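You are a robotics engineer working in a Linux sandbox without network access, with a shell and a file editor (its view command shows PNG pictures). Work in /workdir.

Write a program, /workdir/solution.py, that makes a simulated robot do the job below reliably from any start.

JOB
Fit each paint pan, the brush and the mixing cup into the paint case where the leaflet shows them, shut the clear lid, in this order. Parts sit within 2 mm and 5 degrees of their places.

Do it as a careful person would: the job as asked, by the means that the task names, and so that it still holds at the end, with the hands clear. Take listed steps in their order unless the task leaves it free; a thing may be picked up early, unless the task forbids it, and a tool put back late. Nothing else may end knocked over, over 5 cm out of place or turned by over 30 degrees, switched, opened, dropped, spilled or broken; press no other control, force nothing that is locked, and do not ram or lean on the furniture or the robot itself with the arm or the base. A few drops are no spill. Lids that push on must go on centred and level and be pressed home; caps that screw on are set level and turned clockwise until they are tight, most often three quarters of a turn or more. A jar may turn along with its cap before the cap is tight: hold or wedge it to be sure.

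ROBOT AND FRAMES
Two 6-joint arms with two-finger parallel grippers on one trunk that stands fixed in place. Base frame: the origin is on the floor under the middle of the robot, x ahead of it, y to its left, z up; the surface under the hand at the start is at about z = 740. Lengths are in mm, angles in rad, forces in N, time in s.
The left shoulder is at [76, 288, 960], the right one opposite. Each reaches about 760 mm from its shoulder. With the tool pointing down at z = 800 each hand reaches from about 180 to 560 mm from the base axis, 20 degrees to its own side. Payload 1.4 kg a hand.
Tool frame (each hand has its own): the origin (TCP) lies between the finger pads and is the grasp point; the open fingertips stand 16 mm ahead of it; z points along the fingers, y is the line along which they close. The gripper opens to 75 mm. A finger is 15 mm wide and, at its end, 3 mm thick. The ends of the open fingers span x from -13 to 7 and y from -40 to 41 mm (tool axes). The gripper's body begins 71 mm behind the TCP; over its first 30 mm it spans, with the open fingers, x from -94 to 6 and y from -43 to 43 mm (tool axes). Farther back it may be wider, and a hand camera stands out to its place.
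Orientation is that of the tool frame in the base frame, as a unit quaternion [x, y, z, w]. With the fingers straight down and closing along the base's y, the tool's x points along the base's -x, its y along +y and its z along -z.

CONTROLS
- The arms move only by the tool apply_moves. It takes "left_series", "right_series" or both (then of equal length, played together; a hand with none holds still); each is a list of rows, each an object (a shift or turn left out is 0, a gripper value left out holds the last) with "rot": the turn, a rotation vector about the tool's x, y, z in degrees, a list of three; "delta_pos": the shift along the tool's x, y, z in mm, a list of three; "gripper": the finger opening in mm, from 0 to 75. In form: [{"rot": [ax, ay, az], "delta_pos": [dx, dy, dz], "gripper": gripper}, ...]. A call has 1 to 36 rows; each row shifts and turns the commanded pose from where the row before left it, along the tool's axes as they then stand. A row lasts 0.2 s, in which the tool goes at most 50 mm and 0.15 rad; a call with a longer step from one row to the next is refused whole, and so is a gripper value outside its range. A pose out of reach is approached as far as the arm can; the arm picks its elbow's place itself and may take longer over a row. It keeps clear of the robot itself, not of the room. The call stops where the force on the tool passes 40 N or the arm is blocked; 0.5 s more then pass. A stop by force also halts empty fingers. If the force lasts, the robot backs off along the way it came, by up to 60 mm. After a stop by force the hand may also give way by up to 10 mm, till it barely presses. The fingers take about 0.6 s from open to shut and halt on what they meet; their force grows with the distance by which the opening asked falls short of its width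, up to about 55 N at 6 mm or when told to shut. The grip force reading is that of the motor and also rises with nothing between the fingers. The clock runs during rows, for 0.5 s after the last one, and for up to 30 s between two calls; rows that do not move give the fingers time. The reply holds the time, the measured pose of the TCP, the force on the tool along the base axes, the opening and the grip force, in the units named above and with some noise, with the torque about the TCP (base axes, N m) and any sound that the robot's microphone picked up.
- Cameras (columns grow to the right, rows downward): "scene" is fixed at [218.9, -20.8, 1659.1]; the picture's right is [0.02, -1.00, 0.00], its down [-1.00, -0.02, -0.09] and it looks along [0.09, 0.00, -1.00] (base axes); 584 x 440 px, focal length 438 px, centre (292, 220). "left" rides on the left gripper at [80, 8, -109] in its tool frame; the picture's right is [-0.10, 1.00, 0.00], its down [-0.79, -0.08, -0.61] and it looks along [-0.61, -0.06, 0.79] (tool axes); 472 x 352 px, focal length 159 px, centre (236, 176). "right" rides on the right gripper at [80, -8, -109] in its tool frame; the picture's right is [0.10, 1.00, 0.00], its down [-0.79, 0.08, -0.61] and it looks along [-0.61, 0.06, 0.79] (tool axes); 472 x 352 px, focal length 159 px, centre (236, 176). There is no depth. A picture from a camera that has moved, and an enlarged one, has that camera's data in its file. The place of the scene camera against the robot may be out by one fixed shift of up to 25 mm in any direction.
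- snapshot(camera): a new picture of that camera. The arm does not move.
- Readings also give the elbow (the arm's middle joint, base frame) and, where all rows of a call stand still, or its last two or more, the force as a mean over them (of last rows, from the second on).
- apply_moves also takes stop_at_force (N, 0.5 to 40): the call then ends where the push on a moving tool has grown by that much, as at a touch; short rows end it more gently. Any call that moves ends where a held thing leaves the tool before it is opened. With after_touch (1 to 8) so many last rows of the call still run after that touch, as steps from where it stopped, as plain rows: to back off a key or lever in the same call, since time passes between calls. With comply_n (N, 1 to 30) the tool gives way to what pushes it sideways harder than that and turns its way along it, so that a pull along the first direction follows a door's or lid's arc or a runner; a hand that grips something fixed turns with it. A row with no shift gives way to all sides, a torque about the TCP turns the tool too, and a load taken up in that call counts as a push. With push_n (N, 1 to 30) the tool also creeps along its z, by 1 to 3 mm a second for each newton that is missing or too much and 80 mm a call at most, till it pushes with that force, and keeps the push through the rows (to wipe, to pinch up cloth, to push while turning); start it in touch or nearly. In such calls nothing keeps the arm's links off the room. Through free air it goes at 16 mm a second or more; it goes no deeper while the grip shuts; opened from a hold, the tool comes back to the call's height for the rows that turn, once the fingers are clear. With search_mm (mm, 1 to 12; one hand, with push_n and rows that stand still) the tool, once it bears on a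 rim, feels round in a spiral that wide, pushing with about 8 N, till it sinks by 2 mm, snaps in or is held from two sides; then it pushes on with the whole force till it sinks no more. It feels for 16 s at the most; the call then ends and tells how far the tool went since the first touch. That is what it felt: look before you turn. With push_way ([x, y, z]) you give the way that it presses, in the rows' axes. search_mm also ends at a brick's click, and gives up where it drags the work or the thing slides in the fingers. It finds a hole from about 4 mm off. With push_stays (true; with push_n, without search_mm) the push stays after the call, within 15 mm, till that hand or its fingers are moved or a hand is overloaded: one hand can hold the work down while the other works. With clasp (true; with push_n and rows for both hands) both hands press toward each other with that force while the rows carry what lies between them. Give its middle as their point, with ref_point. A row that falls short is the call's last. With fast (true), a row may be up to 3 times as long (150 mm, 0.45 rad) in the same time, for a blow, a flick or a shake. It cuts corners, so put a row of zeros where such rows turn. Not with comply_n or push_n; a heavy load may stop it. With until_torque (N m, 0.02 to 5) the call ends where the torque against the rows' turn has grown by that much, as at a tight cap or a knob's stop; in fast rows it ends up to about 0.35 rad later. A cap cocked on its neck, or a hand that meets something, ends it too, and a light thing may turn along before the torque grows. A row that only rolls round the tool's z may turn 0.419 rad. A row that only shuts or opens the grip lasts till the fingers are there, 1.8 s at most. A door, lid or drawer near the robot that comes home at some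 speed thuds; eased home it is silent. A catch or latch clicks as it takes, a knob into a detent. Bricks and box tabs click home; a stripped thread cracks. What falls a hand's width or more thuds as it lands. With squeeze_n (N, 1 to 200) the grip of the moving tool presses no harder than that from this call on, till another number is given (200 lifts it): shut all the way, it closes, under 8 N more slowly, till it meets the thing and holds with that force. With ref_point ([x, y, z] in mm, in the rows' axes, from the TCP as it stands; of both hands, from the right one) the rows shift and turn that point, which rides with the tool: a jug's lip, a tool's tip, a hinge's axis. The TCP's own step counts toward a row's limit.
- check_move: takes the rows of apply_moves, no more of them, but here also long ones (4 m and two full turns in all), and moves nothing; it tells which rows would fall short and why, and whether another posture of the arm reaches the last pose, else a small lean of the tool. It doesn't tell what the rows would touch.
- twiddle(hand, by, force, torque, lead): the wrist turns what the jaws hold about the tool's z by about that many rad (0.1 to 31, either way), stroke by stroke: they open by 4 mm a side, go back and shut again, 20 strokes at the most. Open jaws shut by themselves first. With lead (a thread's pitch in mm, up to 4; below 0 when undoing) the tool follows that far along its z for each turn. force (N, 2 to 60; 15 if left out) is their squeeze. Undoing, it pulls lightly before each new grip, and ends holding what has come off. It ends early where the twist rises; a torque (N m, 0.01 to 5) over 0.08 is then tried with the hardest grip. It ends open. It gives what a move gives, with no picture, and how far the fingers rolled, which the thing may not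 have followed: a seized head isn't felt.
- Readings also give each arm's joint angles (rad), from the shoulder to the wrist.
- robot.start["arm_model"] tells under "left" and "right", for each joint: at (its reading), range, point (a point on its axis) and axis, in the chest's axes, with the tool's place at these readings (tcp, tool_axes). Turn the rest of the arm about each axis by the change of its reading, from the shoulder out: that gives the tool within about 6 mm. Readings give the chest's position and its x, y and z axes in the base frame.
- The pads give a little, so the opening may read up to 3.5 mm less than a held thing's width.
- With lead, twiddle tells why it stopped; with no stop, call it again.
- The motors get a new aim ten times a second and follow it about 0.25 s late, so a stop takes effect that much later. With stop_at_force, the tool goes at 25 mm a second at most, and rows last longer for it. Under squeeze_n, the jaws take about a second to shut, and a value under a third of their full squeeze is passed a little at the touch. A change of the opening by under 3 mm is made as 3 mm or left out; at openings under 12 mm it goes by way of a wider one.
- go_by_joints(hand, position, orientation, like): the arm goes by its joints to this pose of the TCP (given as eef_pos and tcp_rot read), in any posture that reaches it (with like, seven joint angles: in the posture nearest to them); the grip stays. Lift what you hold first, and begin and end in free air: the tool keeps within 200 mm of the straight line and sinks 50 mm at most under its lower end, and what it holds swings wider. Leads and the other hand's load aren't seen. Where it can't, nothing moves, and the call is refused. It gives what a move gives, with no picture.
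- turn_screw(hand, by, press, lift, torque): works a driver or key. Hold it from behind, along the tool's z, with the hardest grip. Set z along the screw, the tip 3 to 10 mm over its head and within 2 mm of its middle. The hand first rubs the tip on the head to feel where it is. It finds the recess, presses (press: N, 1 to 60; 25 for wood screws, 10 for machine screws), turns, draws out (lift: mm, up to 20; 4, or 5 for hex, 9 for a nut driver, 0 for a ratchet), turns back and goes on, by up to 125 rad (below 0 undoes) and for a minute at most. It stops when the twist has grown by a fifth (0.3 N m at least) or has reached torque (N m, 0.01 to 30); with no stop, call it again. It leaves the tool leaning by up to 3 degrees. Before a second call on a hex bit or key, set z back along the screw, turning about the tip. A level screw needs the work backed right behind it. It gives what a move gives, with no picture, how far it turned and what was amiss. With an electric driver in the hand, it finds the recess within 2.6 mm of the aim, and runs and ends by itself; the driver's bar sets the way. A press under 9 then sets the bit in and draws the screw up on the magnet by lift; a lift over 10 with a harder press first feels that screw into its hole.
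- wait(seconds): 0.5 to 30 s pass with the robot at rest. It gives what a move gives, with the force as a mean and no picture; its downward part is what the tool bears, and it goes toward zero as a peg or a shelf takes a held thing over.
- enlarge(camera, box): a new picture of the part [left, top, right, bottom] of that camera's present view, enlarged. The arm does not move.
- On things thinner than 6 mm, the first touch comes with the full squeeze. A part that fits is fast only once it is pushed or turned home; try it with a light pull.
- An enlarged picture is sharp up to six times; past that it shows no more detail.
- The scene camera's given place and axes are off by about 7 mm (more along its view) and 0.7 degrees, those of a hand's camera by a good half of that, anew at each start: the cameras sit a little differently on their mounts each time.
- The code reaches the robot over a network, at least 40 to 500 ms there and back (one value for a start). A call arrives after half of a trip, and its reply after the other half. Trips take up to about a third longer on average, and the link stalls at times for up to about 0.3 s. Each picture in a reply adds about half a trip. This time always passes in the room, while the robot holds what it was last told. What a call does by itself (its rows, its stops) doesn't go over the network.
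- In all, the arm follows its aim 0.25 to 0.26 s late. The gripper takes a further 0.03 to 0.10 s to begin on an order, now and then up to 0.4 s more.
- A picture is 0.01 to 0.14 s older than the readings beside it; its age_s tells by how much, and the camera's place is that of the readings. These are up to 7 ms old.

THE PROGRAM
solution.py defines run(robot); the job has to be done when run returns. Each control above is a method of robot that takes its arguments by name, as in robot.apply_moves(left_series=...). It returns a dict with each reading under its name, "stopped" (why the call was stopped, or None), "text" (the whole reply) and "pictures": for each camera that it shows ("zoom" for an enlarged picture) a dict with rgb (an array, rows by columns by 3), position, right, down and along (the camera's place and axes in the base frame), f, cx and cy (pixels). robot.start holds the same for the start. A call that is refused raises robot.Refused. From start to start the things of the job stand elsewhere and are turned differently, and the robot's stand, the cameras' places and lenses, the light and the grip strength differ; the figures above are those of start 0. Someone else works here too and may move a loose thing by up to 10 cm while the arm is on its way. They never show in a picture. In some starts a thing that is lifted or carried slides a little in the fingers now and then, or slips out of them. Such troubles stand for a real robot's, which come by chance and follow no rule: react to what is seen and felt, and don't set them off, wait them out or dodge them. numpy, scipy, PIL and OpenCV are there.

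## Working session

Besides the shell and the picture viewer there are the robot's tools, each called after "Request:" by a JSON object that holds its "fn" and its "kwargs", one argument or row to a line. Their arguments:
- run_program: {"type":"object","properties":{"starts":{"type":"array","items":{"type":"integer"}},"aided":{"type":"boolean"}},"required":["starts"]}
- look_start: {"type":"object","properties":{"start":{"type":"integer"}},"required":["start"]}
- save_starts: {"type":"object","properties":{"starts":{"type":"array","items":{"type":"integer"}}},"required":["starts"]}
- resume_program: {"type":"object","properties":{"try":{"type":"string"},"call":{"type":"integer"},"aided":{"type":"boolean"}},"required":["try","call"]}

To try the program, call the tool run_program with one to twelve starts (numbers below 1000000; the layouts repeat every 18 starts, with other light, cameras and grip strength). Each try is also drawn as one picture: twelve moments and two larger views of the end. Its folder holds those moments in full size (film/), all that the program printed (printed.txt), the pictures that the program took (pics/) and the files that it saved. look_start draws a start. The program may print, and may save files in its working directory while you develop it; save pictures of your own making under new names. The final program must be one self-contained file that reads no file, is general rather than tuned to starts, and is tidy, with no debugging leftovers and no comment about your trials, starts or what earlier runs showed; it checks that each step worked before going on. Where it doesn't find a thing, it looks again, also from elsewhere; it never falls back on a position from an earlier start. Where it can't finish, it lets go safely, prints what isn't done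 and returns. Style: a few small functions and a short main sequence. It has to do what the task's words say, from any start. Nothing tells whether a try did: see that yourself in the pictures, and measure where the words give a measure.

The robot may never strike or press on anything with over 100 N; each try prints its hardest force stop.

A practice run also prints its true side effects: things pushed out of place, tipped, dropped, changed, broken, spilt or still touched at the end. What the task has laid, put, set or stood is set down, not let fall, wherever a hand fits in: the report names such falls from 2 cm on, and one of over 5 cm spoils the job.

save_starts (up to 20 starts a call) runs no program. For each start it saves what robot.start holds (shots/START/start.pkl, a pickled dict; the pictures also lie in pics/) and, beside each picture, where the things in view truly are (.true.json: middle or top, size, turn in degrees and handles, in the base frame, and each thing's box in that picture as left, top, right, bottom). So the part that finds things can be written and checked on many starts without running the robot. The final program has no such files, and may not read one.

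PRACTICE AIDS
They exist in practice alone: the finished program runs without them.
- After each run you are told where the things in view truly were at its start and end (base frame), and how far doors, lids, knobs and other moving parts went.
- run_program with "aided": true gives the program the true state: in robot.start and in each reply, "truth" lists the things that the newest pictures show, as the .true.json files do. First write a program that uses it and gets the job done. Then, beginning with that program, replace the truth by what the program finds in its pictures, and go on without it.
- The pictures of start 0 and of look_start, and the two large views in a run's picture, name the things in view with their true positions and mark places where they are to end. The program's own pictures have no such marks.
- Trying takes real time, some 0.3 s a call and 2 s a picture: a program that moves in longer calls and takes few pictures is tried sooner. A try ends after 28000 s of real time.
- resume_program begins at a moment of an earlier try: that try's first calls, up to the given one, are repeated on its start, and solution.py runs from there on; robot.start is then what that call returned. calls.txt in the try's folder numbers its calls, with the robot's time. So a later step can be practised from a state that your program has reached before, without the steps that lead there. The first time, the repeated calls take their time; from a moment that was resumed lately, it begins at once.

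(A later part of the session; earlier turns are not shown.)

View /workdir/view/m.png

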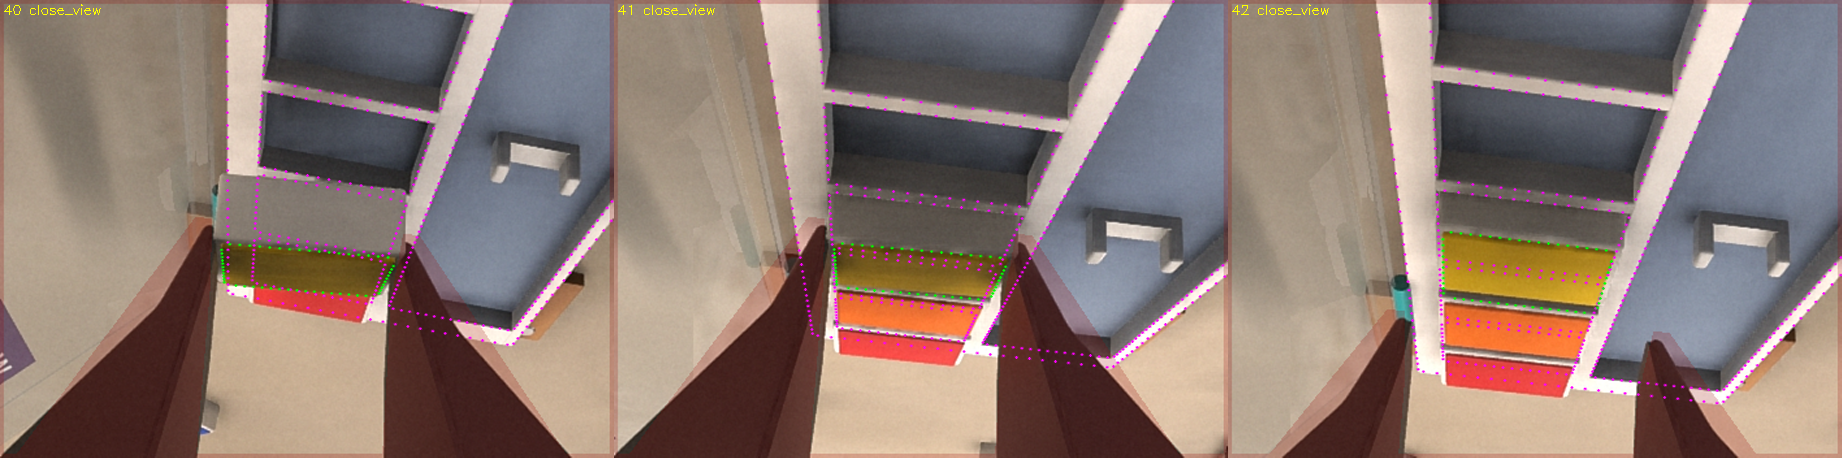

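```bash
cd /workdir; ls src dev; wc -l src/*; cat src/[0-3]_*.py
```

```text
dev:
S.py
base.py
cal1.pkl
case_views.pkl
e1.py
e2.py
e3.py
e4.py
e5.py
e6.py
e7.py
e8.py
e9.py
ed.py
hook.py
kin.py
lg.py
mont.py
rect.py
sv.pkl
t_block.py
t_block2.py
t_cal.py
t_case.py
t_close.py
t_col.py
t_cup.py
t_far.py
t_find.py
t_fing.py
t_g.py
t_h.py
t_held.py
t_k.py
t_kin.py
t_leaf.py
t_lf2.py
t_lf3.py
t_lid.py
t_pan.py
t_plan.py
t_r2.py
t_r3.py
t_reach.py
t_rest.py
t_spot.py
t_tab.py
tile.py
v.py
vis.py

src:
1_geometry.py
2_views.py
3_things.py
4_arm.py
5_bench.py
6_survey.py
7_job.py
8_lid.py
  136 src/1_geometry.py
  120 src/2_views.py
  242 src/3_things.py
  239 src/4_arm.py
  178 src/5_bench.py
   83 src/6_survey.py
  199 src/7_job.py
  163 src/8_lid.py
 1360 total
"""Fits the paint pans, the brush and the mixing cup into the paint case and shuts its lid.

Places are kept in the case's frame: origin in the middle of its rim, x toward the hinge, z up.
The case is also the target by which each hand camera corrects its arm's readings.
"""
import functools
import itertools
from typing import Callable, NamedTuple

import cv2
import numpy as np
from scipy.spatial.transform import Rotation

X, Y, Z = np.eye(3)
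DEG = np.pi / 180
RANDOM = np.random.default_rng(0)


class Trouble(Exception):
    """A step that did not work."""


# ---------------------------------------------------------------- geometry

def norm(v):
    return float(np.linalg.norm(v))


def cross(a, b):
    return np.array([a[1] * b[2] - a[2] * b[1], a[2] * b[0] - a[0] * b[2], a[0] * b[1] - a[1] * b[0]])


def rot(vector):
    return cv2.Rodrigues(np.asarray(vector, float))[0]


def rotvec(R):
    return Rotation.from_matrix(R).as_rotvec()


def pose(p=(0, 0, 0), R=np.eye(3)):
    T = np.eye(4)
    T[:3, :3], T[:3, 3] = R, p
    return T


def inv(T):
    return pose(-T[:3, :3].T @ T[:3, 3], T[:3, :3].T)


def put(T, points):
    return np.asarray(points, float) @ T[:3, :3].T + T[:3, 3]


def nudge(x):
    """The pose for a shift and a turn, given as six numbers."""
    return pose(x[:3], rot(x[3:6]))


def twist(T):
    return np.r_[T[:3, 3], rotvec(T[:3, :3])]


def spread(shift, height, tilt, yaw):
    """Covariance of a pose from its doubts in mm and degrees."""
    return np.diag(np.square([shift, shift, height, tilt * DEG, tilt * DEG, yaw * DEG]))


def wrap(angle, period=2 * np.pi):
    return (angle + period / 2) % period - period / 2


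def angle_about(axis, a, b):
    return np.arctan2(axis @ cross(a, b), a @ b - (axis @ a) * (axis @ b))


def heading(T):
    return np.arctan2(T[1, 0], T[0, 0])


def grid(xs, ys, zs):
    return np.array(list(itertools.product(xs, ys, zs)), float)


def downward(yaw=0.0, lean=0.0):
    """Tool axes: fingers down, turned by yaw, then leaning about the line along which they close."""
    return rot(Z * yaw) @ rot(-Y * lean) @ np.diag([-1.0, 1.0, -1.0])


class Chain:
    """Kinematics of one arm in the base frame."""
    JOINTS = [0, 1, 3, 4, 5, 6]

    def __init__(self, model, chest):
        self.at = np.array(model["at"])[self.JOINTS]
        self.range = np.array(model["range"])[self.JOINTS]
        self.point = np.array(model["point"])[self.JOINTS] + chest
        self.axis = np.array([np.divide(model["axis"][j], norm(model["axis"][j])) for j in self.JOINTS])
        self.tool = pose(np.add(model["tcp"], chest), Rotation.from_matrix(np.transpose(model["tool_axes"])).as_matrix())
        self.wrist = self.point[5] + self.axis[5] * ((self.point[4] - self.point[5]) @ self.axis[5])

    def links(self, q):
        turns = (rot(a * d) for a, d in zip(self.axis, q - self.at))
        return list(itertools.accumulate((pose(p - R @ p, R) for p, R in zip(self.point, turns)), np.matmul))

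    def forward(self, q):
        return self.links(q)[-1] @ self.tool

    def jacobian(self, q):
        links = self.links(q)
        tcp = put(links[-1], self.tool[:3, 3])
        axes = [L[:3, :3] @ a for L, a in zip(links, self.axis)]
        return np.array([np.r_[cross(a, tcp - put(L, p)), a] for L, a, p in zip(links, axes, self.point)]).T

    def solve(self, T):
        """Joint angles for a tool pose, or None where the arm is too short."""
        a, p, n = self.axis, self.point, self.axis[1]
        M = T @ inv(self.tool)
        wrist = put(M, self.wrist)
        waist = angle_about(a[0], self.wrist - p[0], wrist - p[0])
        back = rot(-a[0] * waist)
        wrist, R = back @ (wrist - p[0]) + p[0], back @ M[:3, :3]
        c, s = n @ a[5], n @ cross(a[4], a[5])
        swing = np.sign(s) * np.arcsin(np.clip(n @ R @ a[5] / np.hypot(c, s), -1, 1)) - np.arctan(c / s)
        pitch = angle_about(n, rot(a[4] * swing) @ a[5], R @ a[5])
        span = wrist - rot(n * pitch) @ (self.wrist - p[3]) - p[1]
        upper, fore = p[2] - p[1], p[3] - p[2]
        cosine = (span @ span - upper @ upper - fore @ fore) / (2 * norm(upper) * norm(fore))
        if abs(cosine) >= 1:
            return None
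        bend = angle_about(n, upper, fore)
        elbow = np.sign(bend) * np.arccos(cosine) - bend
        shoulder = angle_about(n, upper + rot(n * elbow) @ fore, span)
        roll = angle_about(a[5], a[4], (rot(n * pitch) @ rot(a[4] * swing)).T @ R @ a[4])
        middle = self.range.mean(1)
        return middle + wrap(self.at + [waist, shoulder, elbow, pitch - shoulder - elbow, swing, roll] - middle)


# ---------------------------------------------------------------- pictures

def edge(a, b, dark, step=2.0, trim=1.5):
    """Rows of point, direction and way to the dark side along a straight edge."""
    a, d = np.array(a, float), np.subtract(b, a)
    shares = np.linspace(trim, norm(d) - trim, max(2, int(norm(d) / step))) / norm(d)
    return np.array([[a + s * d, d / norm(d), dark] for s in shares])


def frame(x0, x1, y0, y1, z, sign, step=2.0):
    """Edges of a level rectangle that is bright inside (sign 1) or outside (-1)."""
    return np.concatenate([edge((x, y0, z), (x, y1, z), s * sign * X, step) for x, s in ((x0, -1), (x1, 1))]
                          + [edge((x0, y, z), (x1, y, z), s * sign * Y, step) for y, s in ((y0, -1), (y1, 1))])


def ring(centre, radius, sign, n=48):
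    angles = np.arange(n) * 2 * np.pi / n
    out = np.column_stack([np.cos(angles), np.sin(angles), np.zeros(n)])
    return np.stack([centre + radius * out, np.cross(Z, out), sign * out], 1)


def sample(image, uv, outside=0):
    return cv2.remap(image, uv.astype("f4"), None, cv2.INTER_LINEAR, borderValue=outside)


class View:
    """A picture with its camera's pose, and a mask of what in it is not hidden."""

    def __init__(self, picture, camera):
        self.rgb, self.camera = cv2.GaussianBlur(picture["rgb"].astype("f4"), (0, 0), 0.6), camera
        self.f, self.centre = picture["f"], np.array([picture["cx"], picture["cy"]]) - 0.5
        self.free = np.ones(self.rgb.shape[:2], "f4")
        self.free[:3] = self.free[-3:] = self.free[:, :3] = self.free[:, -3:] = 0
        r, g, b = self.rgb.transpose(2, 0, 1)
        total = r + g + b + 30
        self.tone = {"white": self.rgb.min(2), "blue": 400 * (b - r) / total, "purple": 500 * (np.minimum(r, b) - g) / total,
                     "teal": 200 * (g + b - 2 * r) / total, "red": 200 * (2 * r - g - b) / total}

    def pixels(self, points):
        P = put(inv(self.camera), points)
        return self.f * P[..., :2] / np.maximum(P[..., 2:], 1.0) + self.centre

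    def scale(self, point):
        return self.f / norm(self.camera[:3, 3] - point)

    def colours(self, points):
        return sample(self.rgb, self.pixels(points).reshape(1, -1, 2)).reshape(np.shape(points))

    def on_plane(self, uv, z):
        rays = np.column_stack([(np.atleast_2d(uv) - self.centre) / self.f, np.ones(len(np.atleast_2d(uv)))])
        rays = rays @ self.camera[:3, :3].T
        return self.camera[:3, 3] + rays * ((z - self.camera[2, 3]) / np.minimum(rays[:, 2:], -1e-3))

    def shows(self, points, free=None):
        return sample(self.free if free is None else free, self.pixels(points)[None])[0] > 0.99

    def without(self, bodies, free=None):
        """The mask less what these convex bodies cover."""
        free = (self.free if free is None else free).copy()
        for points in bodies:
            if put(inv(self.camera), points)[:, 2].min() > 5:
                cv2.fillConvexPoly(free, cv2.convexHull(self.pixels(points).round().astype("i4")), 0)
        return free

    def steps(self, tone, T, edges, reach, free):
        """For each edge point the picture's normal and how far off the step from bright to dark lies."""
        P = put(T, edges[:, 0])
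        uv = self.pixels(P)
        along = self.pixels(P + 0.1 * edges[:, 1] @ T[:3, :3].T) - uv
        along /= np.maximum(np.linalg.norm(along, axis=1), 1e-9)[:, None]
        n = along[:, ::-1] * [1, -1]
        n *= np.sign(((self.pixels(P + 0.1 * edges[:, 2] @ T[:3, :3].T) - uv) * n).sum(1))[:, None]
        ks = np.arange(-int(reach) - 2, int(reach) + 3)
        line = uv[:, None] + ks[None, :, None] * n[:, None]
        profile = sum(sample(self.tone[tone], line + s * along[:, None]) for s in (-1, 0, 1)) / 3
        slope = (profile[:, :-2] - profile[:, 2:]) / 2
        mid = slope[:, 1:-1]
        peak = (mid >= slope[:, :-2]) & (mid >= slope[:, 2:]) & (mid > 4)
        i, k = np.arange(len(P)), np.argmax(peak * mid * np.exp(-(ks[2:-2] / reach) ** 2), 1)
        a, b, c = slope[i, k], slope[i, k + 1], slope[i, k + 2]
        offset = ks[k + 2] + 0.5 * (a - c) / np.minimum(a - 2 * b + c, -1e-6)
        seen = self.shows(P, free)
        return n[seen], np.where(peak[i, k], offset, 99.0)[seen], edges[seen, 0]

    def fit(self, tone, guess, edges, doubt, reaches, start=None, free=None):
        """Pose at which the edges lie on the picture's, the share of them that do, and its covariance."""
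        x = np.r_[np.zeros(6) if start is None else twist(inv(guess) @ start), 0.0]
        prior = np.diag([0, 0, 0, 0, 0, 0, 20.0])
        prior[:6, :6] = np.linalg.inv(doubt)
        for reach in np.maximum(2, reaches):
            T = guess @ nudge(x)
            n, offset, points = self.steps(tone, T, edges(inv(T) @ self.camera[:, 3]), reach, free)
            if len(n) < 16:
                return guess, 0.0, doubt
            uv = self.pixels(put(T, points))
            moved = [self.pixels(put(guess @ nudge(x[:6] + 1e-4 * d), points)) for d in np.eye(6)]
            J = np.column_stack([((m - uv) * n).sum(1) * 1e4 for m in moved] + [np.ones(len(n))])
            offset, step = offset - x[6], np.zeros(7)
            for k in range(2, 7):
                weight = (offset < 50) / (1 + ((offset - J @ step) * k / reach) ** 2)
                information = (J.T * weight) @ J + prior
                step = np.linalg.solve(information, (J.T * weight) @ offset - prior @ x)
            x = x + step
        return guess @ nudge(x), np.mean(abs(offset - J @ step) < 1.0), np.linalg.inv(information)[:6, :6]

    def likely(self, image, guess, doubt, points, signs, free, n=2500):
        """The poses, best first, at which the picture's values at the points agree most with the signs."""
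        xs, signs = RANDOM.multivariate_normal(np.zeros(6), doubt, n), signs - signs.mean()
        for k in range(5):
            turns = Rotation.from_rotvec(xs[:, 3:]).as_matrix()
            uv = self.pixels(put(guess, points @ turns.transpose(0, 2, 1) + xs[:, None, :3]))
            values, seen = sample(image, uv), sample(free, uv)
            values = seen * (values - (values * seen).sum(1, keepdims=True) / (seen.sum(1, keepdims=True) + 1e-6))
            scores = values @ signs / (np.linalg.norm(values, axis=1) + 10) / norm(signs)
            order = np.argsort(-scores)[:n // 25]
            best, xs = xs[order], np.repeat(xs[order], 25, 0)
            xs[np.arange(len(xs)) % 25 > 0] += RANDOM.multivariate_normal(np.zeros(6), doubt / 3 ** (k + 1.5), len(best) * 24)
        return [guess @ nudge(x) for x in best], scores.max()


# ---------------------------------------------------------------- the paint set (mm)

TABLE, FLOOR = -16.0, -6.5
POCKETS = [pose([20.0, 98.0 - 28 * i, FLOOR], rot(Z * np.pi / 2)) for i in range(8)]
CUP_SEAT, BRUSH_SEAT = pose([-23.0, -86.0, FLOOR]), pose([-23.0, 27.2, 2.0], rot(-Z * np.pi / 2))
HOLLOWS = [(1.5, 38.5, P[1, 3] - 12.5, P[1, 3] + 12.5) for P in POCKETS] + [(-43, -4, -54, 110.5), (-43, -4, -110.5, -58)]
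CASE_EDGES = np.concatenate([frame(*hollow, 0, -1, 2.5) for hollow in HOLLOWS] + [frame(-46, 46, -120, 120, 0, 1, 4)])
LID_OPEN, CATCH, TAB = 130 * DEG, 2.5 * DEG, (-102, 0, 8)
LABEL_EDGES = frame(-88, -58, 40, 110, 12.5, 1)
COLOURS = {"red": (1.29, 0.42, 0.41), "orange": (1.5, 0.81, 0.38), "yellow": (1.58, 1.34, 0.38),
           "green": (0.43, 0.99, 0.54), "blue": (0.42, 0.61, 1.22), "purple": (0.76, 0.47, 0.99),
           "brown": (0.7, 0.5, 0.39), "black": (0.39, 0.38, 0.39), "cup": (0.28, 0.72, 0.72),
           "table": (1.0, 0.95, 0.85), "case": (0.52, 0.6, 0.72)}
PAINTS = list(COLOURS)[:8]
PARTS = PAINTS + ["brush", "cup"]

SHEET = pose(R=rot(-Y * 60 * DEG)) @ pose(5.5 * X)
DRAWING = SHEET @ pose([43.5, -126.4, 0], 0.575 * np.eye(3))
PRINTED = [(55, -70, 55, -183), (36, -68, 36, -185), (24, -68, 24, -185), (71, 73, 48, -17), (54, 80, 33, -5),
           (186, 180, 175, 120), (177, 187, 165, 130), (197, 82, 194, 55), (191, -54, 185, -80), (191, -120, 177, -183),
           (126, 121, 126, 111), (69, 160, 69, 130), (92, 195, 82, 165), (287, 195, 287, 60)]
BLANK = [(148, 195, 148, -195), (238, 195, 238, -195), (292, 40, 292, -195), (18, 195, 12, 150), (20, 100, 12, 20),
         (100, 90, 130, 85), (124, -5, 112, -42), (45, -44, 15, -36), (212, 165, 200, 120), (212, -135, 200, -185),
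         (125, 178, 112, 145), (130, 50, 128, 10)]


def lid_pose(angle):
    return pose([48, 0, 0], rot(Y * angle))


def pan_edges(eye, sunk=0.0):
    """The paint's outline: its foot on the sides that face the eye, its top on the others."""
    edges = frame(-10.5, 10.5, -16.5, 16.5, 14.0, -1, 1.0)
    edges[(edges[:, 2] * (eye[:3] - edges[:, 0])).sum(1) > 0, 0, 2] = 14.7
    return edges


def cup_edges(eye, sunk=0.0):
    """The outline: the foot (or where the ring hides it) toward the eye, the top beyond, and the flanks between them."""
    edges = ring(np.zeros(3), 16, 1, 60)
    edges[:, 0, 2] = np.where(edges[:, 2] @ eye[:3] > 16, 0.4 + sunk, 15.6)
    turns = np.arctan2(eye[1], eye[0]) + np.array([-1, 1]) * np.arccos(min(1, 16 / norm(eye[:2])))
    flanks = [edge(16 * out + sunk * Z, 16 * out + 16 * Z, out, 2 * norm(eye[:3]) / norm(eye[:2]), 2) for out in (rot(Z * t) @ X for t in turns)]
    return np.concatenate([edges, *flanks])


def brush_edges(eye, sunk=0.0):
    """The outline of the red handle."""
    toward = eye[:3] * [0, 1, 1] / norm(eye[1:3])
    side, rows = cross(X, toward), []
    for x in np.arange(-37.0, 78, 2):
        radius = np.interp(x, [-39, -25, 73, 79], [4.5, 6, 6, 4])
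        rows += [[x * X + s * radius * side, X, s * side] for s in (-1, 1)]
    for a in np.linspace(-0.8, 0.8, 9):
        rows.append([-39 * X + 4.5 * (toward * np.cos(a) + side * np.sin(a)), side, -X])
        rows.append([79 * X + 4 * (toward * np.cos(a) * np.sign(79 - eye[0]) + side * np.sin(a)), side, X])
    return np.array(rows)


class Grip(NamedTuple):
    """A manner of gripping: the hand's turn, the part's width that way, the corner that enters the seat first,
    where the fingertips are on the part, and the hand's lean."""
    turn: float
    width: float
    corner: tuple
    tip: tuple = (0, 0, 7.5)
    lean: float = 0

    @property
    def tool(self):
        return pose(self.tip + 7 * abs(np.sin(self.lean * DEG)) * Z, downward(self.turn * DEG, self.lean * DEG)) @ pose(-16 * Z)


class Kind(NamedTuple):
    """What is known of a kind of part, in its own frame."""
    low: tuple
    high: tuple
    edges: Callable
    tone: str
    patch: np.ndarray
    loose: tuple
    turns: int
    squeeze: float
    grips: list

    def corners(self, T, margin=0.0):
        return put(T, grid(*zip(np.subtract(self.low, margin), np.add(self.high, margin))))


PAN = Kind((-12, -18, 0), (12, 18, 15), pan_edges, "white", grid([-6, 0, 6], [-10, 0, 10], [15]), (1, 1, 1), 2, 20,
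           [Grip(0, 36, (-18, 12, 0)), Grip(90, 24, (-18, -12, 0)), Grip(90, 24, (-18, -12, 0), (0, 0, 10.5))])
CUP = Kind((-16, -16, 0), (16, 16, 16), cup_edges, "teal", grid([-6, 0, 6], [-6, 0, 6], [12]), (1, 1, 1e-3), 12, 10,
           [Grip(0, 32, (-16, 0, 0))])
BRUSH = Kind((-79, -6, -6), (79, 6, 6), brush_edges, "red", grid(np.linspace(-30, 70, 9), [0], [0]), (1e-3, 1, 1), 1, 20,
             [Grip(turn, 12, (0, 0, 0), (20, 0, -3)) for turn in (0, 180)])


def kind_of(name):
    return {"cup": CUP, "brush": BRUSH}.get(name, PAN)


def lying(kind, xy, yaw):
    return pose([*xy[:2], TABLE - kind.low[2]], rot(Z * yaw))


def colour_costs(colour):
    """How unlike each known colour this one is, whatever the shade it lies in."""
    miss = np.log(np.asarray(colour) + 0.15) - np.log(np.array(list(COLOURS.values())) + 0.15)
    return np.linalg.norm(miss - 0.6 * miss.mean(1, keepdims=True), axis=1)


def colour_name(view, kind, T, free):
    points = put(T, kind.patch)
    around = view.colours(ring(T[:3, 3], 40, 1)[:, 0]).mean(1)
    if not view.shows(points, free).any():
        return None
    colour = np.median(view.colours(points[view.shows(points, free)]), 0)
    return list(COLOURS)[np.argmin(colour_costs(colour / max(np.percentile(around, 70), 60)))]


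def refine(view, kind, guess, doubt, reach, free=None, sunk=0.0):
    """The part's pose by its edges, starting within reach mm of them, with its colour's name and the share that fit."""
    reaches, loose = reach * view.scale(guess[:3, 3]) * np.array([1, 1, 0.6, 0.35, 0.2, 0.1, 0.1]), np.r_[1, 1, 1, kind.loose]
    T, share, _ = view.fit(kind.tone, guess, lambda eye: kind.edges(eye, sunk), doubt * np.outer(loose, loose), reaches, free=free)
    colour = colour_name(view, kind, T, free)
    return T, ("brush" if kind is BRUSH and colour == "red" else colour), share


def blobs(view, free, kind):
    """Poses at which patches of about the right size and tone lie on the table, the best fitting first."""
    levels, height, least, most = {
        PAN.tone: (-np.arange(30, 150, 10), -1.5, (17, 28), (25, 38)),
        CUP.tone: ((45, 70, 95), -8, (26, 28), (40, 70)),
        BRUSH.tone: ((60, 90, 120), -10, (8, 105), (26, 140))}[kind.tone]
    tone, found = view.tone[kind.tone] * np.sign(levels[0]), []
    for level in levels:
        for outline in cv2.findContours(((tone > level) * (free > 0)).astype("u1"), cv2.RETR_LIST, cv2.CHAIN_APPROX_NONE)[0]:
            if len(outline) >= 16:
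                xy = view.on_plane(outline[:, 0], height)[:, :2].astype("f4")
                centre, size, turn = cv2.minAreaRect(xy)
                size = np.add(size, 0.7 / view.scale([*centre, 0]))
                if (least < np.sort(size)).all() and (np.sort(size) < most).all() and cv2.contourArea(xy) > 0.55 * size.prod():
                    yaw = turn * DEG + np.pi / 2 * ((size[0] > size[1]) != (kind is BRUSH))
                    found.append((norm(np.sort(size) - np.add(least, most) / 2), lying(kind, centre, yaw)))
    poses = []
    for _, T in sorted(found, key=lambda f: f[0]):
        if all(norm(T[:3, 3] - other[:3, 3]) > 12 for other in poses):
            poses.append(T)
    return poses


def bristles_first(view, T):
    """The brush's pose from that of its handle's middle: the dark end of the two is the bristles'."""
    options = [T @ pose(R=rot(Z * turn)) @ pose([-20, 0, 0]) for turn in (0, np.pi)]
    across = grid([-68, -65, -62], np.arange(-12, 13), [0])
    light = [sample(view.tone["white"], view.pixels(put(P, across))[None]).reshape(3, -1).mean(0) + 20 for P in options]
    return options[np.argmin([row[7:-7].min() / min(row[:3].mean(), row[-3:].mean()) for row in light])]


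def spot(view, free):
    """The parts that the view shows lying on the table: name -> (pose, pixels to a mm)."""
    found = {}
    for kind in (PAN, CUP, BRUSH):
        for T in blobs(view, free, kind):
            T = bristles_first(view, T) if kind is BRUSH else T
            T, name, share = refine(view, kind, T, spread(3, 1, 0.5, 5), 4, free)
            if name in PARTS and kind_of(name) is kind and share > max(0.75, found.get(name, (0, 0, 0))[2]):
                found[name] = (lying(kind, T[:3, 3], heading(T)), view.scale(T[:3, 3]), share)
    return {name: entry[:2] for name, entry in found.items()}


def find_case(view, doubt, free):
    """Where the case seems to lie in a view whose camera pose is in doubt, with covariance, or None."""
    scale = view.scale(np.zeros(3))
    starts, reach = [np.eye(4)], min(3 * np.sqrt(doubt[:3, :3].diagonal().max()), 6) + 1
    if reach > 6:
        inside = grid(np.linspace(-36, 33, 4), np.linspace(-102, 102, 9), [0])
        outside = np.r_[grid([-56, 58], np.linspace(-80, 80, 8), [0]), grid(np.linspace(-30, 30, 5), [-128, 128], [0])]
        signs = np.r_[np.ones(len(inside)), -np.ones(len(outside))]
        blue = cv2.GaussianBlur(view.tone["blue"], (0, 0), 5 * scale)
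        starts = view.likely(blue, np.eye(4), doubt, np.r_[inside, outside], signs, free)[0][:60:2]
    best = (None, 0.0, None)
    for start in starts:
        reaches = reach * scale * np.array([1, 1, 0.7, 0.5, 0.3, 0.1, 0.1])
        best = max(best, view.fit("white", np.eye(4), lambda eye: CASE_EDGES, doubt, reaches, start, free), key=lambda f: f[1])
        if best[1] > 0.85:
            break
    enough = best[1] > 0.6 and view.shows(put(best[0], CASE_EDGES[:, 0]), free).sum() > 70
    return (best[0], best[2]) if enough else None


def find_lid(view):
    """The lid's angle by its purple label, or None."""
    inside = grid([-85, -73, -61], np.linspace(44, 106, 8), [12.5])
    outside = np.r_[grid([-93, -53], np.linspace(44, 106, 8), [12.5]), grid([-80, -66], [35, 115], [12.5])]
    angles, scores = np.arange(0, 132) * DEG, []
    for angle in angles:
        a, b = (sample(view.tone["purple"], view.pixels(put(lid_pose(angle), points))[None])[0] for points in (inside, outside))
        scores.append(np.percentile(a, 35) - np.percentile(b, 75) + 0.2 * (a.mean() - b.mean()))
    T, share, _ = view.fit("purple", lid_pose(angles[np.argmax(scores)]), lambda eye: LABEL_EDGES,
                           np.diag(np.square([0.3, 1, 0.1, 1e-4, 4 * DEG, 1e-4])), (8, 5, 3, 2))
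    return rotvec(T[:3, :3])[1] if max(scores) > 12 and share > 0.45 else None


def match_print(view, T, dark, blank, blur, doubt, n):
    """The leaflet's pose near T at which the picture is dark and blank at these points, and how well that agrees."""
    light = cv2.GaussianBlur(view.tone["white"], (0, 0), blur * view.scale(put(T, dark.mean(0))))
    poses, score = view.likely(light, T, doubt, np.r_[dark, blank], np.r_[-np.ones(len(dark)), np.ones(len(blank))], view.free, n)
    return poses[0], score


def find_leaflet(view):
    """The rough pose of the leaflet's foot, or None."""
    dark, blank = (put(SHEET, np.concatenate([edge((*s[:2], 0), (*s[2:], 0), Z, 8, 0)[:, 0] for s in strokes]))
                   for strokes in (PRINTED, BLANK))
    T, _ = match_print(view, pose([150, 0, TABLE]), dark, blank, 5, spread(70, 2, 0.3, 8), 15000)
    T, score = match_print(view, T, dark, blank, 2, spread(3, 2, 0.4, 1), 1000)
    return T if score > 0.6 else None


def find_drawing(view, T):
    """The leaflet's exact pose by its drawing of the case from above, or None."""
    dark = put(DRAWING, grid([-38, -9, 7, 20, 33], [P[1, 3] for P in POCKETS], [0]))
    blank = put(DRAWING, np.r_[grid([-53, 58], range(-110, 111, 20), [0]), grid([-35, -12, 12, 35], [-118, 118], [0]),
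                               grid([12, 28], range(-84, 85, 28), [0])])
    rough, _ = match_print(view, T, dark, blank, 1.5, spread(15, 3, 0.5, 3), 8000)
    edges = CASE_EDGES[abs(CASE_EDGES[:, 0, :2] / [46, 120]).max(1) < 1] @ DRAWING[:3, :3].T + np.outer(X, DRAWING[:3, 3])
    reaches = view.scale(put(T, DRAWING[:3, 3])) * np.array([4, 3, 2, 1, 1, 1])
    T, share, _ = view.fit("white", T, lambda eye: edges, spread(15, 3, 0.7, 3), reaches, rough)
    return T if share > 0.7 else None


def read_leaflet(view, T):
    """The colours drawn in the pockets, from left to right, or None unless each shows plainly."""
    places = put(T @ DRAWING, np.array([P[:3, 3] * [1, 1, 0] + grid(range(-12, 13, 4), [-6, 0, 6], [0]) for P in POCKETS]))
    paper = np.median(view.colours(put(T @ DRAWING, grid([-52, 75, 95], range(-110, 111, 20), [0]))), 0)
    seen, known = 1.5 * np.percentile(view.colours(places), 30, axis=1) / paper, np.array([COLOURS[name] for name in PAINTS])
    seen, known = (colours - colours.min(1, keepdims=True) for colours in (seen, known))
    order = np.min([np.linalg.norm(seen[:, None] - veil * known, axis=2) for veil in (0.45, 0.6, 0.8, 1)], 0).argmin(1)
    return [PAINTS[i] for i in order] if len(set(order)) == len(PAINTS) else None
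```

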